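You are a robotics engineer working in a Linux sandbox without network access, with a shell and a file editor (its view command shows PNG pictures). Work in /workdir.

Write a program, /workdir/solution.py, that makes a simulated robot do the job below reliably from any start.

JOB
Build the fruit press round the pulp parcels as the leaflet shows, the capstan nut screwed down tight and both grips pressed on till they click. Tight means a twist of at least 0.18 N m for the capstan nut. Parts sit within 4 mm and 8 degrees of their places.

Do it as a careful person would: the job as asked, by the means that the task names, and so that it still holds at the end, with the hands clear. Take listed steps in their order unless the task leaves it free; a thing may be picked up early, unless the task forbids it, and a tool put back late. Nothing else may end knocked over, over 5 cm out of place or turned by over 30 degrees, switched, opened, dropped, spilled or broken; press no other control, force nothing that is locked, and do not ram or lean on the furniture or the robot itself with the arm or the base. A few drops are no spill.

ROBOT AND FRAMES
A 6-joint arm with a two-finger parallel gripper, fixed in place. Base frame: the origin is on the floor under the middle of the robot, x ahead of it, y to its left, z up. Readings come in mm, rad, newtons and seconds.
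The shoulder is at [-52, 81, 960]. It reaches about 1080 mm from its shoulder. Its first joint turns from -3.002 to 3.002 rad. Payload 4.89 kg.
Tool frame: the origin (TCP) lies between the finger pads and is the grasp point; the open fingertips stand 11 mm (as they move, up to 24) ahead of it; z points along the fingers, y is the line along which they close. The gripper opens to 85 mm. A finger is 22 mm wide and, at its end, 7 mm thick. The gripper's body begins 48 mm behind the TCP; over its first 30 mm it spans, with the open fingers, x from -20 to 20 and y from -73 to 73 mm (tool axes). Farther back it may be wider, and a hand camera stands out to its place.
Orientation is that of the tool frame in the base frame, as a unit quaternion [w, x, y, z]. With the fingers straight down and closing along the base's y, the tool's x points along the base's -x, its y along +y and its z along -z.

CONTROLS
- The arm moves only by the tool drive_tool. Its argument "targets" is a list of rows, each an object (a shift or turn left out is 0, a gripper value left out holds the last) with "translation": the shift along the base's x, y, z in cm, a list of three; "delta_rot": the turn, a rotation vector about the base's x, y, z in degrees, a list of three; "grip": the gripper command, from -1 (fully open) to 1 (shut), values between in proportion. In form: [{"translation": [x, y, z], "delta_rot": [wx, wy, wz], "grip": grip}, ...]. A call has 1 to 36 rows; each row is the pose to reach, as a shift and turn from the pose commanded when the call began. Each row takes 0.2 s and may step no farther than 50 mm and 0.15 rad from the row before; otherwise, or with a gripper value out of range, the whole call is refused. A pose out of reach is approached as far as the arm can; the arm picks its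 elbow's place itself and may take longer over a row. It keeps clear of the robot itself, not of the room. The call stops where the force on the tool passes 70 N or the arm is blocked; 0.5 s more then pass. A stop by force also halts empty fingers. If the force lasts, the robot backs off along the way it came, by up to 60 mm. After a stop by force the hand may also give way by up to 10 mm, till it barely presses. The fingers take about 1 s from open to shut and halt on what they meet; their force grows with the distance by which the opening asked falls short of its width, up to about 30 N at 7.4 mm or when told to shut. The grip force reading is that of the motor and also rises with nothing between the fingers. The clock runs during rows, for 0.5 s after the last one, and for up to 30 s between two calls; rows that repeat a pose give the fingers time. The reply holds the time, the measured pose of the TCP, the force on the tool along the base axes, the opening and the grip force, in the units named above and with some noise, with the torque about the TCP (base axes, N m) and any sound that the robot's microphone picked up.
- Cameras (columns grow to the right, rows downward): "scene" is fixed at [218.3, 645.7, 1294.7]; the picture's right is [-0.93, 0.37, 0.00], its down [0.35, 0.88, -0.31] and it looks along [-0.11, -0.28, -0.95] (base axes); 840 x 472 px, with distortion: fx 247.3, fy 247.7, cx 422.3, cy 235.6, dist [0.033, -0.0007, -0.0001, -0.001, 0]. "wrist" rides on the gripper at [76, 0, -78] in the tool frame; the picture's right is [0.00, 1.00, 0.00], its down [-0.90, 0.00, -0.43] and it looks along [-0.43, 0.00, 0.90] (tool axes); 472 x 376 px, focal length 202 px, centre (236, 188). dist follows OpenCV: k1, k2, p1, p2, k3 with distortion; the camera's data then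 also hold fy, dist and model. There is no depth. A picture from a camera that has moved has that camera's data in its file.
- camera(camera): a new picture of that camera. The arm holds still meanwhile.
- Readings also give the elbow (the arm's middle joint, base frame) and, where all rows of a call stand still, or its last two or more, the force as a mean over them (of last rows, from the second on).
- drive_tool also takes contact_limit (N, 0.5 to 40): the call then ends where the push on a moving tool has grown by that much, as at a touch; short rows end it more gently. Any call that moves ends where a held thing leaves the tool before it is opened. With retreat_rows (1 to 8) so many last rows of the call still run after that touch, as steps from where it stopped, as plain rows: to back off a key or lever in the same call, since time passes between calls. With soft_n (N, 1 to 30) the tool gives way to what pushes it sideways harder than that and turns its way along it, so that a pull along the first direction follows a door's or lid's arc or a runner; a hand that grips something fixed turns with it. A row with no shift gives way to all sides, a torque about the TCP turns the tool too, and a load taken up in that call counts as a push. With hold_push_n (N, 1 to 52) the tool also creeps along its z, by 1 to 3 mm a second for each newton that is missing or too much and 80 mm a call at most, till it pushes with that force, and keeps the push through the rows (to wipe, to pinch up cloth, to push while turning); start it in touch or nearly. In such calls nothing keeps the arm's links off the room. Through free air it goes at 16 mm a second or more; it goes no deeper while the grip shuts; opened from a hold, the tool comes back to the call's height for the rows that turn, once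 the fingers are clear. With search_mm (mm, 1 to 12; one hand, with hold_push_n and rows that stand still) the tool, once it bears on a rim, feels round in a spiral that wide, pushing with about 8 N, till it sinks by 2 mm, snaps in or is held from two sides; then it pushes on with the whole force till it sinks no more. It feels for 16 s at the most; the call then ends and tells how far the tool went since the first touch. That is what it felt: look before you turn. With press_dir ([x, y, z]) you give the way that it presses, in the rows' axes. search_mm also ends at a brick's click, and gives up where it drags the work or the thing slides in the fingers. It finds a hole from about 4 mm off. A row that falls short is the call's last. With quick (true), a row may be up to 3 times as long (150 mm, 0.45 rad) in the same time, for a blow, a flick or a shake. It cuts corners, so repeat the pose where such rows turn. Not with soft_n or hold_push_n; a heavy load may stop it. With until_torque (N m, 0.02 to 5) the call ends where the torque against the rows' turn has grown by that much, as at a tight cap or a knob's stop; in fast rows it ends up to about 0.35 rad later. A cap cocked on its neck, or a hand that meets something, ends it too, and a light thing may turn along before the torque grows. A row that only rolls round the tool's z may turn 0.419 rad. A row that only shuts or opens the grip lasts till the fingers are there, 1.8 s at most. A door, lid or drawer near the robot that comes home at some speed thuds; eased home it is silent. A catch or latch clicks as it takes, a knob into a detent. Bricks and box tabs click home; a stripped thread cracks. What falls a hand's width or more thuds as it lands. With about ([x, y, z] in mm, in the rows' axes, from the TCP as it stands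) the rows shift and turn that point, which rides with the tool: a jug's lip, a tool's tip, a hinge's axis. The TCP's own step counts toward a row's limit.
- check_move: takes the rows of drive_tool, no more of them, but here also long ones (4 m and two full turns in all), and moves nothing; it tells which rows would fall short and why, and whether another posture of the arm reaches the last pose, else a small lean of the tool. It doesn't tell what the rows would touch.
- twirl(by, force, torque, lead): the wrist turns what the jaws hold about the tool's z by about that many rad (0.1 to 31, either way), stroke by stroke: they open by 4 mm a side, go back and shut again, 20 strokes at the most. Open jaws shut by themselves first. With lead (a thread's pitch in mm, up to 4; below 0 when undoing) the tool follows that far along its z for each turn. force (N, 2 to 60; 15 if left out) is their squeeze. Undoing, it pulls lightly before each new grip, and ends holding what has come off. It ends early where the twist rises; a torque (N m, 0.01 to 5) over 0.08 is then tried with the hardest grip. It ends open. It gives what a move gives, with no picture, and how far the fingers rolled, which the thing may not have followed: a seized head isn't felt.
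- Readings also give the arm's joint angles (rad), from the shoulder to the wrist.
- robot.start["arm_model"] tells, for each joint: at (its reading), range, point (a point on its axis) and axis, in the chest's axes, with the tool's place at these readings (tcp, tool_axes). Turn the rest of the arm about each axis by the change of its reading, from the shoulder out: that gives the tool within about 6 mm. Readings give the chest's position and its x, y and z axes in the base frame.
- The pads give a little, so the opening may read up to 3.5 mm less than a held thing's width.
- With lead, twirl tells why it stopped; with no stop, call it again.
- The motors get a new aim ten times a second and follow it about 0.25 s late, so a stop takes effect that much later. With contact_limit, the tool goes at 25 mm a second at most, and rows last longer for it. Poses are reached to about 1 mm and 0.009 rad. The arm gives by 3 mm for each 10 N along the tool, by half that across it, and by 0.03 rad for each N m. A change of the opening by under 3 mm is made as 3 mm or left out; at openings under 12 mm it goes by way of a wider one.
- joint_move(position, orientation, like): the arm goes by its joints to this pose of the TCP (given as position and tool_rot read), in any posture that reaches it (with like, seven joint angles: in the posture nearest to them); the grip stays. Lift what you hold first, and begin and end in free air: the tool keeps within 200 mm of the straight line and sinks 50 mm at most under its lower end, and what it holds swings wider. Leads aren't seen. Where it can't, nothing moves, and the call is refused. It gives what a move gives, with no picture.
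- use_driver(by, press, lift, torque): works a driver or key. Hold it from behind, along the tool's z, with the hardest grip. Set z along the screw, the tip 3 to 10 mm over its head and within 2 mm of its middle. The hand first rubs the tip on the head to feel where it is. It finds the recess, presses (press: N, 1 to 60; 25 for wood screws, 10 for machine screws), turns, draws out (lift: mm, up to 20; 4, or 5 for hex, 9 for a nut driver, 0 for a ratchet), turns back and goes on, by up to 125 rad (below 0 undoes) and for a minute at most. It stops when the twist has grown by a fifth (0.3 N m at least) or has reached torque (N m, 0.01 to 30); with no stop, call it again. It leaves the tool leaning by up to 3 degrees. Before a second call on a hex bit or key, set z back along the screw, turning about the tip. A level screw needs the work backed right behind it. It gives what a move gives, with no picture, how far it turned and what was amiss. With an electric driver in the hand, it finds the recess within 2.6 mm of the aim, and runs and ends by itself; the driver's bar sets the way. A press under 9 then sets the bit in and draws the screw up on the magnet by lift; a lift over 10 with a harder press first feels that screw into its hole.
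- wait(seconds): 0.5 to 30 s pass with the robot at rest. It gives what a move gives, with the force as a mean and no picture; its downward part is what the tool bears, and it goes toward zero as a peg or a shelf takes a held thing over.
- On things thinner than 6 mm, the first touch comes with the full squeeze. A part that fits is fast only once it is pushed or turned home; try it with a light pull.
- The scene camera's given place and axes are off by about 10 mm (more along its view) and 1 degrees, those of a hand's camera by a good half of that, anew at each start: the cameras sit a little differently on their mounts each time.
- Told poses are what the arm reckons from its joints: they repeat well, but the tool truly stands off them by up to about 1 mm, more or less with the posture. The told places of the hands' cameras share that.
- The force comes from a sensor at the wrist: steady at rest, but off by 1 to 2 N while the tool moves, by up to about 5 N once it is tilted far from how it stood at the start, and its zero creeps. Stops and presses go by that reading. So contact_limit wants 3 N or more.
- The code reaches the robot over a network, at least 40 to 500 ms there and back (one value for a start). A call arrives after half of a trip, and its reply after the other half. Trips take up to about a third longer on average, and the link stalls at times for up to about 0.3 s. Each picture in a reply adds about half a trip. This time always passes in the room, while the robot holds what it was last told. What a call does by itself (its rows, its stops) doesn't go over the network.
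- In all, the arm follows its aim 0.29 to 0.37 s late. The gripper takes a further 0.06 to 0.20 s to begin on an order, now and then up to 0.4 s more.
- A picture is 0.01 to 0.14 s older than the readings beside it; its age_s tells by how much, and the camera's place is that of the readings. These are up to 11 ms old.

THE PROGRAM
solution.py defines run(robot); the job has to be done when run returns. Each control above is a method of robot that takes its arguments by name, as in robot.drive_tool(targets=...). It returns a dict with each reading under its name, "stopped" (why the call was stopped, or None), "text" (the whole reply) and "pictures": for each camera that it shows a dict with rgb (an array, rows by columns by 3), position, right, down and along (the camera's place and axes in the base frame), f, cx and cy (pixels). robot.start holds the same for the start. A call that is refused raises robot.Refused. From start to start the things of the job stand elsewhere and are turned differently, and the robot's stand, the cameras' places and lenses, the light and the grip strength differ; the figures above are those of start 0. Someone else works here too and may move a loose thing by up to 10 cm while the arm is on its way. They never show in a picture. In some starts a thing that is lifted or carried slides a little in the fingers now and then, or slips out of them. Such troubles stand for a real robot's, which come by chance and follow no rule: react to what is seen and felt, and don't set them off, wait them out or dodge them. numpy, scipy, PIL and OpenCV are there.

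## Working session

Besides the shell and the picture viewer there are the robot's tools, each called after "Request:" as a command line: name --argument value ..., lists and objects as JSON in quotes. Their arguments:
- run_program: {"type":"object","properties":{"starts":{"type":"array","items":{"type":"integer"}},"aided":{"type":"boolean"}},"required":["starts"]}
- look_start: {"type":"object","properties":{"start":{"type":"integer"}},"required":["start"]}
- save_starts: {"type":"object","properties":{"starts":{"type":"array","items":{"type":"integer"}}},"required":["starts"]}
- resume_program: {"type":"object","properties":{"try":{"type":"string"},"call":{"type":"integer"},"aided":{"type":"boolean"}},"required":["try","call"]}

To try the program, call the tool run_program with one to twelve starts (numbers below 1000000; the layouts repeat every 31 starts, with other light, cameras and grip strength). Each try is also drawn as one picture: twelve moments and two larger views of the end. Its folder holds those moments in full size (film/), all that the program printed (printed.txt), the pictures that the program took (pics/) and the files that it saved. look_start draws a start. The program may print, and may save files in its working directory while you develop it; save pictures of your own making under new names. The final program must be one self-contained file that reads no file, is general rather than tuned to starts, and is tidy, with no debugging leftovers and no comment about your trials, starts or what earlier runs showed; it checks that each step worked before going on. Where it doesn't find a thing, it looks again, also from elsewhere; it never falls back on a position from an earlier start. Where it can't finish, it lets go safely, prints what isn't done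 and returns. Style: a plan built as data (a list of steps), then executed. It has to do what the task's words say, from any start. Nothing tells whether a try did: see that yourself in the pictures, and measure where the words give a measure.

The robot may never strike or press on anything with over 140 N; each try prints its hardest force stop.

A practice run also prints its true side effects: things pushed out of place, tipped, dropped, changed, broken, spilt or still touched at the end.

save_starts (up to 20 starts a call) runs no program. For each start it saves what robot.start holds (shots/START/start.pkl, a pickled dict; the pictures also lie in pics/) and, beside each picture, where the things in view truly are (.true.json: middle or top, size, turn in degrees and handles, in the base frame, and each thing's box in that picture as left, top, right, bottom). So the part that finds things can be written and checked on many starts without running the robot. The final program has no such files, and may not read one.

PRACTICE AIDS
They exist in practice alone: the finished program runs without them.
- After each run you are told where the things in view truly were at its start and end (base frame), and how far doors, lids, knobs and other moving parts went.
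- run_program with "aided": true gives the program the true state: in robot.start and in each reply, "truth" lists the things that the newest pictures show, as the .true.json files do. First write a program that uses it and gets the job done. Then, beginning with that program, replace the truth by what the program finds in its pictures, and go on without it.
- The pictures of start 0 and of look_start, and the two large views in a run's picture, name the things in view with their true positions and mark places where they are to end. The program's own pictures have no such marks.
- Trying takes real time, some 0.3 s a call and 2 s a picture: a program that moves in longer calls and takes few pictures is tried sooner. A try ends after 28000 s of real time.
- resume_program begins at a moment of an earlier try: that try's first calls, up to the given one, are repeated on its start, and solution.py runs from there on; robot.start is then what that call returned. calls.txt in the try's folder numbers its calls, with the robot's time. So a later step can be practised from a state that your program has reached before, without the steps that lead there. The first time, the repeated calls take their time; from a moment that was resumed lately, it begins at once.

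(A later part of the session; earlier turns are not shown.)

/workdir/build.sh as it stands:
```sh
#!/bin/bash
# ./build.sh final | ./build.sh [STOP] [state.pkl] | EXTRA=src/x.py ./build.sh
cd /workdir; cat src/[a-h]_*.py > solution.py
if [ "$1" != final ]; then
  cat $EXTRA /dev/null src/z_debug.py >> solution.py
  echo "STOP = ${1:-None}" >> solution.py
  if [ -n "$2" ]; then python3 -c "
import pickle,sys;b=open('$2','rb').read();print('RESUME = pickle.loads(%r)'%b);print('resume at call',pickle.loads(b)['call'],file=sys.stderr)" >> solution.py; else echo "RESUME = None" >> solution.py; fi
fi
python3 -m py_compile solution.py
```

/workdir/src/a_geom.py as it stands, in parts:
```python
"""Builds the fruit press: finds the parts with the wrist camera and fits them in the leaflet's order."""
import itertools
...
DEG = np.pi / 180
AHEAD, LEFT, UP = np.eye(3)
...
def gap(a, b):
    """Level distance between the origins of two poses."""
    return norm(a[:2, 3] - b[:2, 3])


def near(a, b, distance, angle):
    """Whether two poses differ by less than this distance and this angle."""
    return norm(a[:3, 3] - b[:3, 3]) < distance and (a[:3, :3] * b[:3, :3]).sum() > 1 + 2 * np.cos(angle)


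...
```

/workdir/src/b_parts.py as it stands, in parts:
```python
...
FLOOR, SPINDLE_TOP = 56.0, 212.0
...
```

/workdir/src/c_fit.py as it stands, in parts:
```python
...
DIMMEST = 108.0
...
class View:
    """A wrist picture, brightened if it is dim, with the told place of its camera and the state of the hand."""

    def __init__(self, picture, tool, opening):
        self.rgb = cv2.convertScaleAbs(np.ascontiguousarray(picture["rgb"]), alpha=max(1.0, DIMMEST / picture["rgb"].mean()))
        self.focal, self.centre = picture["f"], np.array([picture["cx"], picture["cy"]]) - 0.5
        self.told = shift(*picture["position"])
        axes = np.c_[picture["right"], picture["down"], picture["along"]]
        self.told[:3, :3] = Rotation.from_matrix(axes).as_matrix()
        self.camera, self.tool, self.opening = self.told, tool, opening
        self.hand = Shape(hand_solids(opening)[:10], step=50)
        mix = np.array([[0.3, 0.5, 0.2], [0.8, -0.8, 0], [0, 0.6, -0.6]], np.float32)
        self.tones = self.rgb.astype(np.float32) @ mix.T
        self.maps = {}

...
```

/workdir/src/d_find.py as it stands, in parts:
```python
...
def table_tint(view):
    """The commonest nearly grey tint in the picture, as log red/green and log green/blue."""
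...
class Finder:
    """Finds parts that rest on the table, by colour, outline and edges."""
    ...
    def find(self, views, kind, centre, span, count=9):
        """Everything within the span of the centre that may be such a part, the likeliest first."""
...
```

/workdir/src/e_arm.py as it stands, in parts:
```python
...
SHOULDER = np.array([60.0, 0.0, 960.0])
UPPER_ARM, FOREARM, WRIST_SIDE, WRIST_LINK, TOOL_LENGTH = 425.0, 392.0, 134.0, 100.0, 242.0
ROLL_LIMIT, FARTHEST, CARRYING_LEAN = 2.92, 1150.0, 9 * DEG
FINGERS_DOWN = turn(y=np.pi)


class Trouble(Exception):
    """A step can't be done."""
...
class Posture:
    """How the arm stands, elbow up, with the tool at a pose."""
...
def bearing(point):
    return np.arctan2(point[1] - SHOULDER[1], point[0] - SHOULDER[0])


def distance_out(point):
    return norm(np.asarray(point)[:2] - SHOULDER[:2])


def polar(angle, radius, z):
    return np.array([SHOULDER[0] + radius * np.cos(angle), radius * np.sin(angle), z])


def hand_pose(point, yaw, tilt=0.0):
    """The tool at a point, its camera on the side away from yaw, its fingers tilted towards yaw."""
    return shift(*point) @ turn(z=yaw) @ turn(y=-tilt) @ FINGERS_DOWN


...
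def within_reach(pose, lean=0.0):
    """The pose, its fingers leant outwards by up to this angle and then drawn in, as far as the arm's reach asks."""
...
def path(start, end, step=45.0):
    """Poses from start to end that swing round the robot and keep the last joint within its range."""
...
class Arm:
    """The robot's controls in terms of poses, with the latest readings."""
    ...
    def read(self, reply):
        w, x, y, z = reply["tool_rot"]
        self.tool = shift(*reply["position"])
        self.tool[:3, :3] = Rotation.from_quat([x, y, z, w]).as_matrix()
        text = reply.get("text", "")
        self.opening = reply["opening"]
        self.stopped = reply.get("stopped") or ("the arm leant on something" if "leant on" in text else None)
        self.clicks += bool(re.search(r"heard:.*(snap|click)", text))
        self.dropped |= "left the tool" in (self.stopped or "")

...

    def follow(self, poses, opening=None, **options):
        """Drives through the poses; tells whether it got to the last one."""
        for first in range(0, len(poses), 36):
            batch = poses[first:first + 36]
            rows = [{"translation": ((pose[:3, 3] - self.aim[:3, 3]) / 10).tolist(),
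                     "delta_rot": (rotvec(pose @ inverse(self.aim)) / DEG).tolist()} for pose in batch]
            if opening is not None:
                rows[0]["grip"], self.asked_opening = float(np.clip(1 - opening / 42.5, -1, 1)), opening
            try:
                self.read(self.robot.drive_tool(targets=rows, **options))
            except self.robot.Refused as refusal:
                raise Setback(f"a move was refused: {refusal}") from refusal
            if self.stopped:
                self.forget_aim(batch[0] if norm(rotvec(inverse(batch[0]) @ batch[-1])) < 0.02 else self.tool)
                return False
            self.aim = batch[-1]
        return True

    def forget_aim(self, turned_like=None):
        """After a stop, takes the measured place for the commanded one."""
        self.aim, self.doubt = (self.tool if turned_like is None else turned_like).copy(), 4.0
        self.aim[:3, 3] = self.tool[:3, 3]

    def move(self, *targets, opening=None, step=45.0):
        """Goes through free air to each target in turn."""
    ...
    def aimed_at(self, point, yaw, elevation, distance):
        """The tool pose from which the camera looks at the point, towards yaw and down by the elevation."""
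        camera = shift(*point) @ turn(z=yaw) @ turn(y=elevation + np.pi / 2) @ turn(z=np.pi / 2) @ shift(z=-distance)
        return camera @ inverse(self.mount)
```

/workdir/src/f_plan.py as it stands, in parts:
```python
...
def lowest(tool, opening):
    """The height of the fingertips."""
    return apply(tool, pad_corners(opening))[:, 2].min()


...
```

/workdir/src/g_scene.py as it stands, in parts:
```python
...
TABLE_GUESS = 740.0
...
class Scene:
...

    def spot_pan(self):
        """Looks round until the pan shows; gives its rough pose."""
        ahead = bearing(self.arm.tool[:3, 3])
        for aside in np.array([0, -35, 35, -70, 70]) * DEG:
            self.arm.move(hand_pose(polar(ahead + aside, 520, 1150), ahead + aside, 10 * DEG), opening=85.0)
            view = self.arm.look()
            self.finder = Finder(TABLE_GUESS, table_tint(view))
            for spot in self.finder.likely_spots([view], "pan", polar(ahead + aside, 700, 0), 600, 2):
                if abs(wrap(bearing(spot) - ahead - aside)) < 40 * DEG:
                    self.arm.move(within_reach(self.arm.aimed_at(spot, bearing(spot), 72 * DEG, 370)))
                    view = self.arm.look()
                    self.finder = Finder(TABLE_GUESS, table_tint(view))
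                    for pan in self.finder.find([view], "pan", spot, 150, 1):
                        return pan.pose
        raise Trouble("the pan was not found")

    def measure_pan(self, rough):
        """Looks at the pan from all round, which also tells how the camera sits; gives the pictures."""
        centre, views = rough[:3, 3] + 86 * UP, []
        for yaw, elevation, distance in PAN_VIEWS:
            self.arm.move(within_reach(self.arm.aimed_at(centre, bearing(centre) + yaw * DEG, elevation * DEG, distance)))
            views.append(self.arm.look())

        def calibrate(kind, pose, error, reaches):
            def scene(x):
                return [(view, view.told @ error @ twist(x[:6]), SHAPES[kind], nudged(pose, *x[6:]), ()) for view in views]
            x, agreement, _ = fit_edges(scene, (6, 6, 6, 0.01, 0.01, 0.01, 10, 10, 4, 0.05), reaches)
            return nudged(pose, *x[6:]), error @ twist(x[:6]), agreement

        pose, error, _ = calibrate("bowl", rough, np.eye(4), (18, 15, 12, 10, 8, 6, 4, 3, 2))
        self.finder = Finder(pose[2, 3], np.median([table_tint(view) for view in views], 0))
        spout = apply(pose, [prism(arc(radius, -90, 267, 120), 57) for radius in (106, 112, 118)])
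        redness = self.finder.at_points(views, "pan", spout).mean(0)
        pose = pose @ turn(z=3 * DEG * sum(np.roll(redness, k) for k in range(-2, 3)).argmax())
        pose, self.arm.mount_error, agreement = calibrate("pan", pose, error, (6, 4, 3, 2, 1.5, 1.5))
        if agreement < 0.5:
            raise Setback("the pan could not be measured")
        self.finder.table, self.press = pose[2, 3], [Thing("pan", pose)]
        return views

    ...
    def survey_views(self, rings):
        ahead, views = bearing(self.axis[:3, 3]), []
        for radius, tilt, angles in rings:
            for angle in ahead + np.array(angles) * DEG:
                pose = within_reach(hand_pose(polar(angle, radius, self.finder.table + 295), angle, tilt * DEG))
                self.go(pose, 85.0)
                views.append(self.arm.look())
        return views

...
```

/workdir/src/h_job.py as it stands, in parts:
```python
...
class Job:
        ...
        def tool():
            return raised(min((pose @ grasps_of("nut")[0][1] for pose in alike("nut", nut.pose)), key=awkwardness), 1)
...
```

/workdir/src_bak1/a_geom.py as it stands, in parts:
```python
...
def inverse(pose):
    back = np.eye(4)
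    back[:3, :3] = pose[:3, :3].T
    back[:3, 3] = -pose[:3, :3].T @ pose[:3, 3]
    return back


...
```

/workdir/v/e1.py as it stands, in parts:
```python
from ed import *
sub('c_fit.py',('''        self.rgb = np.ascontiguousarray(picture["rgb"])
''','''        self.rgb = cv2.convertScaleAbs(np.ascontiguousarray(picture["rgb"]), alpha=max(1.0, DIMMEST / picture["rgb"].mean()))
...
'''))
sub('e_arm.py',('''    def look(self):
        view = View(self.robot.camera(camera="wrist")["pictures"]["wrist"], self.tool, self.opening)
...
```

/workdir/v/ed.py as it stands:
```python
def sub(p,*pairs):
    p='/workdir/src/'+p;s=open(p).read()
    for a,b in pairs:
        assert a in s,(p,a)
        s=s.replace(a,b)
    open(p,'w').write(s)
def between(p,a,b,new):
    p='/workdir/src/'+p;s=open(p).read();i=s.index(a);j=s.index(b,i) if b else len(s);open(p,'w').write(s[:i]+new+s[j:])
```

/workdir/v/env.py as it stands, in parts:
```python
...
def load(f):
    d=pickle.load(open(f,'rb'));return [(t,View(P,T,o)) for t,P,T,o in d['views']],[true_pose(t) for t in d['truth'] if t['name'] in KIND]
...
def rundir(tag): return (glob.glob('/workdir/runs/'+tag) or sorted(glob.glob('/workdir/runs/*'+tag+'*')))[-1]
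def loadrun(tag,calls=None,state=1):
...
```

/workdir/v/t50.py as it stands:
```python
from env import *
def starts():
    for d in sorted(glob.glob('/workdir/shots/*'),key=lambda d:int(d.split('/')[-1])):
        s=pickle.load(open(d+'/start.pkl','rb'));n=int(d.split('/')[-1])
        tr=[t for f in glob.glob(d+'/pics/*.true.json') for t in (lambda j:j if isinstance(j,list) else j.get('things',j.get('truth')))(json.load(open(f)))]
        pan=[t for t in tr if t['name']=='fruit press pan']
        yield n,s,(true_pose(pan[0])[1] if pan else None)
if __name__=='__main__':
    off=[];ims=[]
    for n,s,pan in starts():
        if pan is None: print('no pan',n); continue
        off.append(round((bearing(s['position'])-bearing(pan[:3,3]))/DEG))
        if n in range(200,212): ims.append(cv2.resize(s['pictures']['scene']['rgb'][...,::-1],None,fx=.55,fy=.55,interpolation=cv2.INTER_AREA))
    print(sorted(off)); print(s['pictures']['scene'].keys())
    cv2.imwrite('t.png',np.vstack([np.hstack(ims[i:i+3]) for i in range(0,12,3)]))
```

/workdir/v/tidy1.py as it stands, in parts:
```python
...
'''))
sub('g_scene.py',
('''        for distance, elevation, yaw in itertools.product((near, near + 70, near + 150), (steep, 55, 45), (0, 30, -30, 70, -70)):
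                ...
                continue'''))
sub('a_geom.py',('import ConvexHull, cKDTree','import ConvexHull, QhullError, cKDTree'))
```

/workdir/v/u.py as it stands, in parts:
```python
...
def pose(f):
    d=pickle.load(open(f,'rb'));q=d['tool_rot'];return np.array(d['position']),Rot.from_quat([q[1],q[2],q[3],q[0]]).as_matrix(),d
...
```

```bash
cd /workdir; head -12 runs/040_start158/log.txt | cut -c1-260; cd v; cat > t53.py <<'E'
from env import *
for tag in ('040_start158','047_start224'):
    V,st=loadrun(tag,range(0,45))
    print(tag, st['press'][0][1][:3,3].round())
    for n,v in V.items(): print(n, v.tool[:3,3].round(), 'z',v.tool[:3,2].round(2),'bearing',round(bearing(v.tool[:3,3])/DEG),'r',round(distance_out(v.tool[:3,3])),'slack',round(Posture(v.tool).slack),'roll',round(Posture(v.tool).roll,2),'elbow',Posture(v.tool).links[0][0].round(),'wrist',Posture(v.tool).links[0][1].round())
    print(json.load(open(rundir(tag)+'/pics/000_scene.json'))['position'])
E
OMP_NUM_THREADS=1 python3 t53.py
```

```text
[0 0s] ===== 0 find the pan and the parts real 0 cpu 1
[7 14s]   drive_tool {} z 1134.3 F [-0.4, 0.0, -0.2] T [-0.01, -0.04, 0.0] op 85.1 0.0 out of reach, approached as far as the arm can: row 17 (row 17: the arm would meet the robot's body; short by 11.0 mm and 0.017 rad)
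[9 16s]   drive_tool {} z 1134.3 F [-0.2, -0.3, 0.3] T [0.04, -0.02, -0.01] op 85.1 0.1 out of reach, approached as far as the arm can: row 1 (row 1: the arm would meet the robot's body; short by 37.0 mm and 0.105 rad)
[23 40s]   drive_tool {} z 1008.8 F [0.3, 0.2, 0.4] T [-0.03, 0.05, 0.01] op 85.1 0.1 out of reach, approached as far as the arm can: row 18 (row 18: joint 3 at its end (1 is at the shoulder); short by 1.0 mm and 0.07 rad)
[48 88s] pan [ 682.8 -470.3  739.4] [  -0.    -0.  -134.9] mount [ 0.9 -0.6  6.2] [-0.  -0.2  0.3] stock block 1.16 plate 1.12 block 1.11 board 1.10 board 1.03 half 0.97 grip 0.93 nut 0.92 half 0.91 parcel 0.91 grip 0.90 parcel 0.87 disc 0.81 staple 1.00 stapl
[49 106s]   wait {'seconds': 0.5} z 1038.1 F [0.1, -0.4, 0.0] T [0.06, -0.02, -0.01] op 85.1 0.0 mean force: [-0.02, -0.21, 0.07]
[49 106s] ===== 1 drain disc over the spindle real 152 cpu 21
[49 106s] move disc lean 0 cost 3.7 tilt 46 cam low w 25 back [0. 0. 0.] -> press tilt 46 lean 0 at [ 697. -205.  759.] r 669 cpu 1.0
[51 112s] recheck disc False [ 0. -0.  0.] [0. 0. 0.] ag 0.25 at [ 697. -205.  759.]
[51 112s] !!!!! Setback the disc was not where it had been
[52 114s]   wait {'seconds': 0.5} z 825.5 F [-0.6, -1.1, 0.7] T [0.08, -0.03, 0.12] op 85.1 0.0 mean force: [-0.73, -1.02, 0.81]
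[53 115s] recover -> None
040_start158 [ 683. -470.  739.]
2 [ 183. -506. 1150.] z [ 0.05 -0.17 -0.98] bearing -76 r 521 slack 270 roll -0.28 elbow [  64.   31. 1384.] wrist [  46. -360. 1372.]
4 [ 183. -409. 1059.] z [-0.04  0.12 -0.99] bearing -73 r 427 slack 329 roll -0.29 elbow [  63.   46. 1383.] wrist [  62. -340. 1311.]
6 [ 576. -627. 1059.] z [-0.09  0.1  -0.99] bearing -51 r 812 slack 2 roll -0.15 elbow [ 249. -317. 1171.] wrist [ 434. -632. 1312.]
8 [ -49. -559. 1135.] z [-0.07 -0.12 -0.99] bearing -101 r 569 slack 235 roll -0.26 elbow [  50.  -29. 1384.] wrist [-111. -385. 1361.]
10 [ -49. -557. 1135.] z [-0.07 -0.12 -0.99] bearing -101 r 568 slack 236 roll -0.26 elbow [  51.  -28. 1384.] wrist [-111. -384. 1361.]
12 [ 146. -579. 1121.] z [-0.01 -0.09 -1.  ] bearing -82 r 585 slack 221 roll -0.33 elbow [  58.  -57. 1381.] wrist [  26. -447. 1353.]
14 [ 497. -437. 1203.] z [ 0.25 -0.25 -0.94] bearing -45 r 618 slack 211 roll -0.46 elbow [  77.  -24. 1384.] wrist [ 276. -362. 1396.]
16 [ 670. -500. 1103.] z [ 0.02 -0.03 -1.  ] bearing -39 r 789 slack 46 roll -0.35 elbow [ 248. -212. 1277.] wrist [ 502. -503. 1342.]
18 [ 630. -473. 1022.] z [ 0.36 -0.29 -0.89] bearing -40 r 741 slack 242 roll -0.35 elbow [ 165. -130. 1351.] wrist [ 386. -413. 1193.]
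20 [ 728. -490. 1014.] z [-0.09 -0.14 -0.99] bearing -36 r 829 slack 45 roll 1.2 elbow [ 300. -218. 1235.] wrist [ 587. -485. 1250.]
22 [ 710. -521. 1014.] z [ 0.09 -0.02 -1.  ] bearing -39 r 833 slack 57 roll 2.51 elbow [ 267. -233. 1249.] wrist [ 524. -528. 1248.]
24 [ 697. -508. 1008.] z [-0.2   0.09 -0.98] bearing -39 r 814 slack 0 roll 0.43 elbow [ 329. -281. 1131.] wrist [ 582. -549. 1265.]
26 [ 703. -522. 1007.] z [ 0.02  0.04 -1.  ] bearing -39 r 828 slack 41 roll -2.14 elbow [ 277. -246. 1231.] wrist [ 533. -542. 1251.]
28 [ 653. -529.  996.] z [ 0.22  0.12 -0.97] bearing -42 r 795 slack 100 roll -1.11 elbow [ 218. -228. 1282.] wrist [ 435. -549. 1227.]
30 [ 714.  -17. 1050.] z [-0.02 -0.02 -1.  ] bearing -1 r 654 slack 178 roll 0.13 elbow [ 214.  -32. 1355.] wrist [ 592. -118. 1293.]
32 [ 680. -222. 1047.] z [-0.03  0.   -1.  ] bearing -20 r 658 slack 172 roll 0.09 elbow [ 203.  -83. 1352.] wrist [ 535. -283. 1292.]
34 [ 581. -405. 1045.] z [-0.04  0.03 -1.  ] bearing -38 r 660 slack 167 roll 0.06 elbow [ 174. -128. 1349.] wrist [ 427. -422. 1292.]
36 [ 426. -548. 1043.] z [-0.04  0.05 -1.  ] bearing -56 r 658 slack 166 roll 0.02 elbow [ 128. -159. 1348.] wrist [ 275. -517. 1291.]
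38 [ 233. -633. 1042.] z [-0.02  0.07 -1.  ] bearing -75 r 656 slack 166 roll -0.0 elbow [  75. -172. 1348.] wrist [ 101. -559. 1291.]
40 [ 286. -834. 1041.] z [ 0.   -0.02 -1.  ] bearing -75 r 864 slack 2 roll 0.01 elbow [ 104. -376. 1152.] wrist [ 144. -745. 1281.]
42 [ 541. -716. 1040.] z [ 0.01 -0.01 -1.  ] bearing -56 r 863 slack 2 roll -0.01 elbow [ 223. -343. 1151.] wrist [ 378. -678. 1281.]
44 [ 744. -521. 1039.] z [ 0. -0. -1.] bearing -37 r 860 slack 3 roll -0.04 elbow [ 321. -269. 1160.] wrist [ 579. -538. 1281.]
[221.8, -650.7, 1454.0]
047_start224 [ 746. -273.  740.]
2 [ 222. -494. 1150.] z [ 0.06 -0.17 -0.98] bearing -72 r 520 slack 270 roll -0.28 elbow [  62.   32. 1384.] wrist [  74. -359. 1372.]
4 [ 679. -527. 1058.] z [-0.1   0.08 -0.99] bearing -40 r 813 slack 4 roll -0.15 elbow [ 299. -276. 1178.] wrist [ 538. -557. 1311.]
6 [ -38. -540. 1141.] z [-0.05 -0.14 -0.99] bearing -100 r 549 slack 250 roll -0.27 elbow [  61.   -6. 1385.] wrist [-103. -361. 1365.]
8 [ 248. -537. 1052.] z [-0.05  0.14 -0.99] bearing -71 r 569 slack 216 roll -0.27 elbow [  75. -104. 1372.] wrist [ 119. -488. 1305.]
10 [ 508. -337. 1145.] z [ 0.12 -0.1  -0.99] bearing -37 r 561 slack 242 roll -0.34 elbow [  71.   -9. 1385.] wrist [ 314. -316. 1368.]
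12 [ 708. -271. 1054.] z [-0.13  0.04 -0.99] bearing -23 r 702 slack 102 roll -0.26 elbow [ 257. -124. 1315.] wrist [ 586. -337. 1307.]
14 [ 661. -252.  976.] z [ 0.3  -0.13 -0.95] bearing -23 r 651 slack 308 roll -0.3 elbow [ 160.  -69. 1367.] wrist [ 435. -271. 1173.]
16 [ 765. -247.  975.] z [-0.02 -0.03 -1.  ] bearing -19 r 747 slack 131 roll 1.23 elbow [ 283. -120. 1301.] wrist [ 618. -306. 1217.]
18 [ 760. -286.  980.] z [ 0.19 -0.   -0.98] bearing -22 r 756 slack 168 roll 2.54 elbow [ 250. -126. 1319.] wrist [ 559. -337. 1202.]
20 [ 776. -295.  978.] z [-0.37  0.14 -0.92] bearing -22 r 775 slack 0 roll -0.14 elbow [ 400. -202. 1116.] wrist [ 718. -394. 1239.]
22 [ 755. -295.  980.] z [ 0.06 -0.11 -0.99] bearing -23 r 755 slack 150 roll -2.62 elbow [ 265. -125. 1311.] wrist [ 586. -326. 1209.]
24 [ 711. -320.  973.] z [ 0.08  0.08 -0.99] bearing -26 r 726 slack 161 roll -1.51 elbow [ 239. -141. 1319.] wrist [ 532. -379. 1212.]
26 [ 682.  173. 1033.] z [-0.13 -0.04 -0.99] bearing 16 r 646 slack 164 roll -0.2 elbow [ 237.   16. 1346.] wrist [ 624.   45. 1286.]
28 [ 706.  -36. 1033.] z [-0.14  0.01 -0.99] bearing -3 r 647 slack 162 roll -0.2 elbow [ 235.  -42. 1345.] wrist [ 610. -139. 1287.]
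30 [ 660. -242. 1034.] z [-0.12  0.05 -0.99] bearing -22 r 647 slack 163 roll -0.2 elbow [ 211.  -96. 1345.] wrist [ 535. -309. 1287.]
32 [ 550. -421. 1034.] z [-0.11  0.09 -0.99] bearing -41 r 646 slack 162 roll -0.19 elbow [ 173. -140. 1345.] wrist [ 412. -445. 1287.]
34 [ 387. -556. 1034.] z [-0.07  0.12 -0.99] bearing -60 r 645 slack 164 roll -0.19 elbow [ 121. -167. 1346.] wrist [ 247. -533. 1288.]
36 [ 493. -737. 1034.] z [-0.02  0.03 -1.  ] bearing -60 r 855 slack 0 roll -0.15 elbow [ 205. -358. 1137.] wrist [ 339. -698. 1279.]
38 [ 708. -557. 1034.] z [-0.03  0.02 -1.  ] bearing -41 r 854 slack 1 roll -0.15 elbow [ 312. -291. 1140.] wrist [ 550. -570. 1279.]
40 [ 853. -316. 1034.] z [-0.03  0.01 -1.  ] bearing -22 r 854 slack 0 roll -0.15 elbow [ 396. -195. 1132.] wrist [ 708. -380. 1280.]
42 [ 912.  -42. 1035.] z [-0.04 -0.   -1.  ] bearing -3 r 853 slack 1 roll -0.16 elbow [ 436.  -75. 1143.] wrist [ 796. -150. 1280.]
44 [ 878.  237. 1035.] z [-0.04 -0.01 -1.  ] bearing 16 r 852 slack 1 roll -0.15 elbow [ 439.   51. 1145.] wrist [ 804.   97. 1280.]
[399.1, -495.9, 1294.5]
```

```bash
cd /workdir/v; cat > e51.py <<'E'
from ed import *
sub('c_fit.py',
('''    """A wrist picture, brightened if it is dim, with the told place of its camera and the state of the hand."""
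''','''    """A picture, straightened and brightened as needed, with the told place of its camera and the state of the hand."""
'''),
('''        self.rgb = cv2.convertScaleAbs(np.ascontiguousarray(picture["rgb"]), alpha=max(1.0, DIMMEST / picture["rgb"].mean()))
''','''        self.rgb = cv2.convertScaleAbs(np.ascontiguousarray(picture["rgb"]), alpha=max(1.0, DIMMEST / picture["rgb"].mean()))
        if "dist" in picture:
            lens = np.array([[picture["f"], 0, picture["cx"]], [0, picture["fy"], picture["cy"]], [0, 0, 1.0]])
            self.rgb = cv2.undistort(self.rgb, lens, np.array(picture["dist"], float))
'''))
sub('e_arm.py',
('''ROLL_LIMIT, FARTHEST, CARRYING_LEAN = 2.92, 1150.0, 9 * DEG
''','''ROLL_LIMIT, FARTHEST, CARRYING_LEAN = 2.92, 1150.0, 9 * DEG
# The bearings between which the arm stays clear of the robot's stand.
SWING = -94 * DEG, 108 * DEG
'''),
('''        self.opening = reply["opening"]
''','''        self.opening, self.fell_short = reply["opening"], "out of reach" in text
'''),
('''    def follow(self, poses''','''    def look_from_afar(self):
        """Takes a picture with the fixed camera."""
        return View(self.robot.camera(camera="scene")["pictures"]["scene"], self.tool, self.opening)

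    def follow(self, poses'''),
('''            if self.stopped:
                self.forget_aim(batch[0]''','''            if self.fell_short and not near(self.tool, batch[-1], 15, 0.2):
                self.stopped = self.stopped or "a pose was out of reach"
            if self.stopped:
                self.forget_aim(batch[0]'''),
('''            self.aim = batch[-1]
        return True''','''            self.aim = batch[-1]
            if self.fell_short:
                self.forget_aim()
        return True'''))
between('g_scene.py','    def spot_pan(self):','    def measure_pan','''    def spot_pan(self):
        """Looks with both cameras, if need be again from close by the robot, until the pan shows; gives its rough pose."""
        arm, glance = self.arm, Finder(TABLE_GUESS, np.zeros(2))
        for angle in (None, 0, 40 * DEG, -40 * DEG):
            if angle is not None:
                arm.move(hand_pose(polar(angle, 430, 1200), angle, 30 * DEG), opening=85.0)
            for look in (arm.look_from_afar, arm.look):
                for rough in glance.find([look()], "pan", SHOULDER, FARTHEST, 3):
                    spot = rough.pose[:3, 3] + FLOOR * UP
                    arm.move(within_reach(arm.aimed_at(spot, bearing(spot), 72 * DEG, 370)), opening=85.0)
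                    view = arm.look()
                    self.finder = Finder(TABLE_GUESS, table_tint(view))
                    for pan in self.finder.find([view], "pan", spot, 150, 1):
                        return pan.pose
        raise Trouble("the pan was not found")

''')
sub('g_scene.py',('for angle in ahead + np.array(angles) * DEG:','for angle in np.clip(ahead + np.array(angles) * DEG, *SWING):'))
sub('a_geom.py',('finds the parts with the wrist camera and','finds the parts with the cameras and'))
E
python3 e51.py; cat > t52.py <<'E'
from env import *
from t50 import starts
out=[];t0=time.time();low=[]
for n,s,pan in starts():
    A=Arm.__new__(Arm);A.clicks=0;A.dropped=False;A.read(s)
    A.mounts=[inverse(A.tool)@View(s['pictures']['wrist'],A.tool,85.).told]
    r=[]
    for cam in ('scene','wrist'):
        r.append([(round(gap(t.pose,pan)),round(float(t.score),2)) for t in Finder(740.,np.zeros(2)).find([View(s['pictures'][cam],A.tool,85.)],'pan',SHOULDER,FARTHEST,3)])
    out.append((n,r))
    spot=pan[:3,3]+FLOOR*UP;P=path(A.tool,within_reach(A.aimed_at(spot,bearing(spot),72*DEG,370)))
    low.append((round(min(lowest(p,85.) for p in P)),all(Posture(p).possible for p in P),n,'dist' in s['pictures']['wrist']))
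    if n<3:
        for a in (0,40*DEG,-40*DEG): print(Posture(hand_pose(polar(a,430,1200),a,30*DEG)).possible,end=' ')
print(time.time()-t0, sorted(low)[:5], all(l[1] for l in low), any(l[3] for l in low))
for k in (0,1):
    print('found',sum(bool(r[k]) for n,r in out),'errors',sorted((x,n) for n,r in out for x in r[k])[-8:],'low',sorted((x[1],n) for n,r in out for x in r[k])[:5])
E
OMP_NUM_THREADS=1 python3 t52.py
```

```text
True True True True True True True True True 222.86003875732422 [(1020, True, 0, False), (1020, True, 256, False), (1020, True, 270, False), (1021, True, 246, False), (1022, True, 31, False)] True False
found 135 errors [((36, 0.68), 10), ((37, 0.98), 210), ((38, 0.67), 7), ((38, 0.68), 282), ((41, 0.79), 259), ((46, 0.86), 284), ((52, 0.86), 21), ((57, 0.61), 243)] low [(0.59, 211), (0.59, 258), (0.61, 215), (0.61, 221), (0.61, 243)]
found 81 errors [((13, 0.99), 258), ((13, 1.03), 206), ((14, 1.01), 267), ((14, 1.03), 260), ((15, 0.8), 278), ((16, 0.83), 285), ((17, 0.71), 286), ((22, 0.8), 204)] low [(0.62, 222), (0.64, 31), (0.65, 274), (0.66, 0), (0.67, 202)]
```

```bash
cd /workdir; cat > src/x13.py <<'E'


Arm.look_from_afar = Arm.look
E
EXTRA=src/x13.py ./build.sh 1; cd v; cat > t54.py <<'E'
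from env import *
from t50 import starts
r=[(round(bearing(s['position'])/DEG),round(bearing(pan[:3,3])/DEG),n,n%31) for n,s,pan in starts() if n>199]
print(sorted(r)[:12]);print(sorted(r)[-8:]);print(sorted(r,key=lambda x:x[0]-x[1])[:10]);print(sorted(r,key=lambda x:x[0]-x[1])[-6:])
E
OMP_NUM_THREADS=1 python3 t54.py
```

```text
[(-101, -53, 267, 19), (-91, -37, 251, 3), (-85, -53, 236, 19), (-83, -33, 223, 6), (-75, -37, 282, 3), (-74, -30, 253, 5), (-72, -53, 298, 19), (-72, -22, 224, 7), (-59, -14, 203, 17), (-57, -37, 220, 3), (-54, -53, 205, 19), (-54, 4, 270, 22)]
[(71, 50, 240, 23), (74, 44, 279, 0), (82, 60, 238, 21), (87, 44, 248, 0), (87, 56, 278, 30), (91, 56, 213, 27), (91, 57, 215, 29), (92, 55, 256, 8)]
[(-54, 4, 270, 22), (-91, -37, 251, 3), (1, 55, 287, 8), (-53, -1, 237, 20), (-83, -33, 223, 6), (-72, -22, 224, 7), (-41, 8, 280, 1), (2, 50, 209, 23), (8, 56, 216, 30), (-33, 15, 262, 14)]
[(44, 8, 204, 18), (92, 55, 256, 8), (42, 4, 239, 22), (9, -30, 222, 5), (87, 44, 248, 0), (52, 8, 235, 18)]
```

Request:
run_program --starts '[267,251,223,256]'

```text
start 267: the program ran to its end; ended at 128 s after 54 calls; force stops 0; side effects: none; picture: runs/051_start267/film.png
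truly, at the start (base frame, mm): fruit press pan middle [518.0, -616.0, 846.0], turned 40.0 degrees; drain disc middle [459.0, -394.0, 758.0], turned 44.0 degrees; pulp parcel middle [722.0, -547.0, 769.0], turned -124.0 degrees; basket half middle [740.0, -153.0, 782.0], turned 2.0 degrees; locking staple middle [145.0, -832.0, 769.0], turned -116.0 degrees; pressing board middle [285.0, -611.0, 757.0], turned 46.0 degrees; pressing block middle [405.0, -713.0, 752.0], turned 43.0 degrees; pulp parcel middle [629.0, -443.0, 769.0], turned 53.0 degrees; basket half middle [833.0, -363.0, 782.0], turned 18.0 degrees; locking staple middle [127.0, -867.0, 769.0], turned -116.0 degrees; pressing board middle [321.0, -675.0, 757.0], turned -135.0 degrees; pressing block middle [377.0, -796.0, 752.0], turned 0.0 degrees; pressure plate middle [165.0, -685.0, 749.0], turned 129.0 degrees; capstan nut middle [284.0, -853.0, 754.0], turned 126.0 degrees; wooden grip middle [201.0, -600.0, 752.0], turned -44.0 degrees; wooden grip middle [369.0, -536.0, 752.0], turned 160.0 degrees
truly, at the end (base frame, mm): fruit press pan middle [518.0, -616.0, 846.0], turned 40.0 degrees; drain disc middle [459.0, -394.0, 758.0], turned 44.0 degrees; pulp parcel middle [722.0, -547.0, 769.0], turned -124.0 degrees; basket half middle [740.0, -153.0, 782.0], turned 2.0 degrees; locking staple middle [145.0, -832.0, 769.0], turned -116.0 degrees; pressing board middle [285.0, -611.0, 757.0], turned 46.0 degrees; pressing block middle [405.0, -713.0, 752.0], turned 43.0 degrees; pulp parcel middle [629.0, -443.0, 769.0], turned 53.0 degrees; basket half middle [833.0, -363.0, 782.0], turned 18.0 degrees; locking staple middle [127.0, -867.0, 769.0], turned -116.0 degrees; pressing board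 middle [321.0, -675.0, 757.0], turned -135.0 degrees; pressing block middle [377.0, -796.0, 752.0], turned 0.0 degrees; pressure plate middle [165.0, -685.0, 749.0], turned 129.0 degrees; capstan nut middle [284.0, -853.0, 754.0], turned 126.0 degrees; wooden grip middle [201.0, -600.0, 752.0], turned -44.0 degrees; wooden grip middle [369.0, -536.0, 752.0], turned 160.0 degrees
The press is built.

start 251: the program ran to its end; ended at 89 s after 39 calls; force stops 0; side effects: none; picture: runs/051_start251/film.png
truly, at the start (base frame, mm): fruit press pan middle [672.0, -460.0, 846.0], turned -135.0 degrees; drain disc middle [696.0, -205.0, 758.0], turned -159.0 degrees; pulp parcel middle [866.0, -347.0, 769.0], turned -8.0 degrees; basket half middle [856.0, -97.0, 782.0], turned 68.0 degrees; locking staple middle [295.0, -637.0, 769.0], turned -150.0 degrees; pressing board middle [476.0, -559.0, 757.0], turned -142.0 degrees; pressing block middle [543.0, -349.0, 752.0], turned -5.0 degrees; pulp parcel middle [1078.0, -340.0, 769.0], turned 133.0 degrees; basket half middle [976.0, -182.0, 782.0], turned -140.0 degrees; locking staple middle [260.0, -657.0, 769.0], turned -150.0 degrees; pressing board middle [405.0, -495.0, 757.0], turned 54.0 degrees; pressing block middle [756.0, -622.0, 752.0], turned 150.0 degrees; pressure plate middle [568.0, -605.0, 749.0], turned 38.0 degrees; capstan nut middle [409.0, -706.0, 754.0], turned 23.0 degrees; wooden grip middle [324.0, -563.0, 752.0], turned -122.0 degrees; wooden grip middle [291.0, -742.0, 752.0], turned 88.0 degrees
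truly, at the end (base frame, mm): fruit press pan middle [672.0, -460.0, 846.0], turned -135.0 degrees; drain disc middle [696.0, -205.0, 758.0], turned -159.0 degrees; pulp parcel middle [866.0, -347.0, 769.0], turned -8.0 degrees; basket half middle [856.0, -97.0, 782.0], turned 68.0 degrees; locking staple middle [295.0, -637.0, 769.0], turned -150.0 degrees; pressing board middle [476.0, -559.0, 757.0], turned -142.0 degrees; pressing block middle [543.0, -349.0, 752.0], turned -5.0 degrees; pulp parcel middle [1078.0, -340.0, 769.0], turned 133.0 degrees; basket half middle [976.0, -182.0, 782.0], turned -140.0 degrees; locking staple middle [260.0, -657.0, 769.0], turned -150.0 degrees; pressing board middle [405.0, -495.0, 757.0], turned 54.0 degrees; pressing block middle [756.0, -622.0, 752.0], turned 150.0 degrees; pressure plate middle [568.0, -605.0, 749.0], turned 38.0 degrees; capstan nut middle [409.0, -706.0, 754.0], turned 23.0 degrees; wooden grip middle [324.0, -563.0, 752.0], turned -122.0 degrees; wooden grip middle [291.0, -742.0, 752.0], turned 88.0 degrees
The press is built.

start 223: the program ran to its end; ended at 79 s after 36 calls; force stops 0; side effects: none; picture: runs/051_start223/film.png
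truly, at the start (base frame, mm): fruit press pan middle [641.0, -373.0, 846.0], turned -141.0 degrees; drain disc middle [667.0, -118.0, 758.0], turned -130.0 degrees; pulp parcel middle [748.0, -220.0, 769.0], turned -139.0 degrees; basket half middle [887.0, 87.0, 782.0], turned -117.0 degrees; locking staple middle [277.0, -552.0, 769.0], turned -133.0 degrees; pressing board middle [396.0, -396.0, 757.0], turned -135.0 degrees; pressing block middle [382.0, -611.0, 752.0], turned -133.0 degrees; pulp parcel middle [891.0, -239.0, 769.0], turned -139.0 degrees; basket half middle [1010.0, -91.0, 782.0], turned 95.0 degrees; locking staple middle [250.0, -582.0, 769.0], turned -133.0 degrees; pressing board middle [509.0, -557.0, 757.0], turned -158.0 degrees; pressing block middle [565.0, -644.0, 752.0], turned 158.0 degrees; pressure plate middle [514.0, -760.0, 749.0], turned 160.0 degrees; capstan nut middle [172.0, -636.0, 754.0], turned -54.0 degrees; wooden grip middle [545.0, -224.0, 752.0], turned 166.0 degrees; wooden grip middle [359.0, -497.0, 752.0], turned 179.0 degrees
truly, at the end (base frame, mm): fruit press pan middle [641.0, -373.0, 846.0], turned -141.0 degrees; drain disc middle [667.0, -118.0, 758.0], turned -130.0 degrees; pulp parcel middle [748.0, -220.0, 769.0], turned -139.0 degrees; basket half middle [887.0, 87.0, 782.0], turned -117.0 degrees; locking staple middle [277.0, -552.0, 769.0], turned -133.0 degrees; pressing board middle [396.0, -396.0, 757.0], turned -135.0 degrees; pressing block middle [382.0, -611.0, 752.0], turned -133.0 degrees; pulp parcel middle [891.0, -239.0, 769.0], turned -139.0 degrees; basket half middle [1010.0, -91.0, 782.0], turned 95.0 degrees; locking staple middle [250.0, -582.0, 769.0], turned -133.0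 degrees; pressing board middle [509.0, -557.0, 757.0], turned -158.0 degrees; pressing block middle [565.0, -644.0, 752.0], turned 158.0 degrees; pressure plate middle [514.0, -760.0, 749.0], turned 160.0 degrees; capstan nut middle [172.0, -636.0, 754.0], turned -54.0 degrees; wooden grip middle [545.0, -224.0, 752.0], turned 166.0 degrees; wooden grip middle [359.0, -497.0, 752.0], turned 179.0 degrees
The press is built.

start 256: the program ran to its end; ended at 89 s after 42 calls; force stops 0; side effects: none; picture: runs/051_start256/film.png
truly, at the start (base frame, mm): fruit press pan middle [495.0, 636.0, 846.0], turned -45.0 degrees; drain disc middle [205.0, 732.0, 758.0], turned -47.0 degrees; pulp parcel middle [337.0, 780.0, 769.0], turned -69.0 degrees; basket half middle [77.0, 837.0, 782.0], turned 82.0 degrees; locking staple middle [647.0, 251.0, 769.0], turned -29.0 degrees; pressing board middle [554.0, 386.0, 757.0], turned 86.0 degrees; pressing block middle [702.0, 365.0, 752.0], turned 11.0 degrees; pulp parcel middle [454.0, 849.0, 769.0], turned -159.0 degrees; basket half middle [199.0, 1000.0, 782.0], turned 156.0 degrees; locking staple middle [682.0, 232.0, 769.0], turned -29.0 degrees; pressing board middle [417.0, 482.0, 757.0], turned 129.0 degrees; pressing block middle [685.0, 578.0, 752.0], turned 123.0 degrees; pressure plate middle [927.0, 473.0, 749.0], turned -43.0 degrees; capstan nut middle [600.0, 474.0, 754.0], turned -48.0 degrees; wooden grip middle [782.0, 566.0, 752.0], turned -137.0 degrees; wooden grip middle [731.0, 517.0, 752.0], turned -45.0 degrees
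truly, at the end (base frame, mm): fruit press pan middle [495.0, 636.0, 846.0], turned -45.0 degrees; drain disc middle [205.0, 732.0, 758.0], turned -47.0 degrees; pulp parcel middle [337.0, 780.0, 769.0], turned -69.0 degrees; basket half middle [77.0, 837.0, 782.0], turned 82.0 degrees; locking staple middle [647.0, 251.0, 769.0], turned -29.0 degrees; pressing board middle [554.0, 386.0, 757.0], turned 86.0 degrees; pressing block middle [702.0, 365.0, 752.0], turned 11.0 degrees; pulp parcel middle [454.0, 849.0, 769.0], turned -159.0 degrees; basket half middle [199.0, 1000.0, 782.0], turned 156.0 degrees; locking staple middle [682.0, 232.0, 769.0], turned -29.0 degrees; pressing board middle [417.0, 482.0, 757.0], turned 129.0 degrees; pressing block middle [685.0, 578.0, 752.0], turned 123.0 degrees; pressure plate middle [927.0, 473.0, 749.0], turned -43.0 degrees; capstan nut middle [600.0, 474.0, 754.0], turned -48.0 degrees; wooden grip middle [782.0, 566.0, 752.0], turned -137.0 degrees; wooden grip middle [731.0, 517.0, 752.0], turned -45.0 degrees
The press is built.
```

```bash
cd /workdir; for d in runs/051_start*; do echo $d; cut -c1-330 $d/log.txt; done; grep -E "grip|!!!!!" runs/050_start230/log.txt | cut -c1-200 | head -20;  grep -E "grip|!!!!!" runs/050_start223/log.txt | cut -c1-200 | tail -24
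```

```text
runs/051_start223
[0 0s] ===== 0 find the pan and the parts real 0 cpu 0
[35 64s] pan [ 649.7 -384.2  739. ] [  -0.    -0.  -140.5] mount [  0.8  -1.  -14.3] [ 0.1 -0.   0.4] stock block 1.28 block 1.26 plate 1.23 half 1.12 board 1.11 disc 1.10 parcel 1.06 board 1.05 nut 1.05 grip 1.04 half 1.04 grip 0.96 parcel 0.96 staple 1.00 staple 1.00 leaflet 0.40 holder 1.00 cpu 15
[36 79s]   wait {'seconds': 0.5} z 1033.9 F [0.1, -1.5, 0.6] T [0.23, 0.0, 0.0] op 85.2 0.0 mean force: [-0.12, -1.33, 0.4]
[36 79s] end real 71 cpu 19
runs/051_start251
[0 0s] ===== 0 find the pan and the parts real 0 cpu 1
[38 74s] pan [ 683.  -470.1  739.2] [  -0.    -0.  -134.9] mount [  2.5   0.6 -13.3] [ 0.5  0.1 -0.4] stock block 1.26 block 1.25 plate 1.23 grip 1.19 half 1.18 board 1.18 board 1.17 disc 1.17 parcel 1.15 grip 1.14 parcel 1.09 nut 1.07 half 1.03 staple 1.00 staple 1.00 leaflet 0.28 holder 1.00 cpu 15
[39 89s]   wait {'seconds': 0.5} z 1034.1 F [-0.3, -0.4, -0.5] T [0.08, -0.05, -0.01] op 85.1 0.1 mean force: [-0.42, -0.34, -0.27]
[39 89s] end real 77 cpu 19
runs/051_start256
[0 0s] ===== 0 find the pan and the parts real 0 cpu 1
[41 72s] pan [505.9 646.7 739.4] [  0.   0. -45.] mount [-0.5 -4.5 -1.8] [-0.5  0.   0.3] stock block 1.29 block 1.27 board 1.19 plate 1.15 disc 1.14 board 1.13 half 1.12 grip 1.12 nut 1.10 parcel 1.07 grip 1.05 parcel 1.04 half 1.03 staple 1.00 staple 1.00 leaflet 0.38 holder 1.00 cpu 17
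[42 89s]   wait {'seconds': 0.5} z 1034.3 F [0.2, 0.2, 0.2] T [0.01, 0.03, 0.03] op 85.3 0.1 mean force: [0.54, 0.24, 0.49]
[42 89s] end real 80 cpu 22
runs/051_start267
[0 0s] ===== 0 find the pan and the parts real 0 cpu 0
[53 112s] pan [ 508.6 -605.   739.9] [ 0.   0.  39.5] mount [ 5.3 -0.3  0.5] [0.5 0.1 0.6] stock block 1.28 block 1.27 plate 1.26 disc 1.09 grip 1.09 parcel 1.07 board 1.06 half 1.05 nut 1.04 grip 1.04 half 1.02 parcel 1.02 board 1.08 staple 1.00 staple 1.00 leaflet 0.38 holder 1.00 cpu 33
[54 128s]   wait {'seconds': 0.5} z 1035.0 F [-0.2, 0.3, -0.3] T [-0.02, -0.03, 0.03] op 85.1 0.1 mean force: [-0.27, 0.19, -0.16]
[54 128s] end real 112 cpu 36
[36 62s] pan [682.7  78.3 740.9] [ 0.   0.  96.6] mount [-0.9  0.5 -3. ] [-0.1 -0.1 -0.6] stock block 1.32 block 1.17 board 1.14 parcel 1.11 grip 1.11 board 1.10 grip 1.10 plate 1.09 parcel 1.08 half 
[95 203s] !!!!! Setback the half was not where it had been
[287 763s] ===== 14 first grip pressed on real 1052 cpu 61
[287 763s] move grip lean 0 cost 3.2 tilt 0 cam low w 23 back [0. 0. 0.] -> press tilt 86 lean 86 at [ 631. -115.  753.] r 583 cpu 0.1
[289 767s] recheck grip True [-0.2 -0.4 -0.5] [-0.  0.  0.] ag 0.75 at [ 631. -115.  752.]
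[294 775s] held grip True [-0.1 -0.2  0.2] [0.3 0.3 0.2] ag 0.90 n 136 fits 2 op 23.7 Fz 0.4
[296 782s] held grip True [-0.1 -0.1  0.2] [-0.5  0.2 -0.1] ag 0.91 n 138 fits 2 op 23.7 Fz 1.5
[298 787s] lowered grip [ 0.6 -0.3  1.9]
[303 796s] onpress grip ag 0.82 n 182 [ 42.  -35.3 201.5] [  0.    0.  -25.2] moved [-0.1 -0.   0.4]
[309 806s] ===== 15 second grip pressed on real 1099 cpu 63
[309 806s] !!!!! Setback there is no way to take hold of the grip
[311 811s] ===== 15 second grip pressed on real 1103 cpu 65
[318 821s] fallen grip score 0.00 lean 86 bottom 0.0 at [  0.   0. 762.] up [0. 0. 1.] cpu 0
[340 871s] fallen grip score 1.13 lean 0 bottom 0.0 at [ 677. -268.  752.] up [-0.   1.   0.1] cpu 1
[340 871s] seek grip -> None
[340 871s] move grip lean 0 cost 3.0 tilt 0 cam low w 23 back [0. 0. 0.] -> press tilt 86 lean 86 at [ 677. -268.  752.] r 672 cpu 0.1
[342 874s] recheck grip True [ 0.3 -0.4  0.6] [ 0. -0. -0.] ag 0.83 at [ 676. -269.  752.]
[347 882s] held grip True [-0.4 -0.2 -0.2] [1.5 0.  0.1] ag 0.82 n 137 fits 2 op 23.7 Fz -0.3
[349 891s] held grip True [-0.1 -0.1  0.1] [ 0.  -0.1  0. ] ag 0.91 n 139 fits 2 op 23.7 Fz 0.2
[351 896s] lowered grip [-0.4  0.   2.1]
[380 864s] ===== 14 first grip pressed on real 1100 cpu 59
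[387 876s] fallen grip score 1.10 lean 0 bottom 0.0 at [ 543. -221.  750.] up [-0.   1.   0.1] cpu 1
[387 876s] seek grip -> None
[387 876s] move grip lean 0 cost 4.5 tilt nan cam low w 23 back [0. 0. 0.] -> press tilt 86 lean 86 at [ 543. -221.  750.] r 531 cpu 0.2
[389 882s] recheck grip True [ 0.3 -0.3 -0. ] [ 0.  -0.2 -0. ] ag 0.84 at [ 543. -221.  749.]
[394 889s] held grip True [-0.6 -0.1 -0.3] [0.6 0.2 0.3] ag 0.90 n 133 fits 2 op 23.2 Fz -0.2
[396 897s] held grip True [-0.1 -0.1  0.1] [0.5 0.1 0.2] ag 0.91 n 132 fits 2 op 23.2 Fz 2.7
[400 902s] held grip True [-0.1  0.   0.2] [ 0.5  0.1 -0. ] ag 0.93 n 132 fits 2 op 23.2 Fz 1.9
[404 906s] held grip True [-0.1  0.   0.2] [0.8 0.1 0.1] ag 0.92 n 133 fits 2 op 23.2 Fz 2.5
[408 911s] held grip True [-0.1 -0.   0.1] [1.  0.1 0.1] ag 0.91 n 133 fits 2 op 23.2 Fz 1.8
[412 915s] held grip True [-0.1  0.   0.1] [1.2 0.  0.1] ag 0.91 n 133 fits 2 op 23.2 Fz 1.9
[416 921s] held grip True [0.  0.1 0.1] [ 0.7 -0.   0.2] ag 0.89 n 133 fits 2 op 23.2 Fz 2.0
[420 925s] held grip True [-0.1 -0.   0. ] [-1.  -0.  -0.1] ag 0.90 n 134 fits 2 op 23.2 Fz 1.9
[424 930s] held grip True [-0. -0.  0.] [-0.6 -0.1  0. ] ag 0.89 n 135 fits 2 op 23.2 Fz 2.5
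[428 934s] held grip True [ 0. -0.  0.] [-0.6  0.  -0.2] ag 0.90 n 135 fits 2 op 23.2 Fz 2.3
[430 939s] lowered grip [0.1 2.8 2.7]
[435 948s] onpress grip ag 0.88 n 149 [-38.7  39.3 201.7] [  0.    0.  149.8] moved [-0.3  0.4  0.4]
[442 960s] ===== 15 second grip pressed on real 1231 cpu 66
[442 960s] move grip lean 0 cost 2.8 tilt 0 cam low w 23 back [0. 0. 0.] -> press tilt 86 lean 86 at [ 358. -497.  751.] r 579 cpu 0.1
[445 966s] recheck grip True [-0.3 -0.3 -0.2] [0.  0.4 0. ] ag 0.85 at [ 357. -497.  751.]
[450 973s] held grip True [-0.4 -0.1 -0.1] [-0.1  0.1 -0.3] ag 0.92 n 135 fits 2 op 23.6 Fz 0.3
[452 979s] held grip True [-0.1 -0.1  0.3] [0.1 0.1 0.3] ag 0.90 n 135 fits 2 op 23.6 Fz 1.5
[454 984s] lowered grip [0.1 0.2 2.2]
[459 992s] onpress grip ag 0.78 n 182 [ 39.5 -38.7 202. ] [  -0.    -0.  -164.8] moved [-0.4  0.3  0.8]
```

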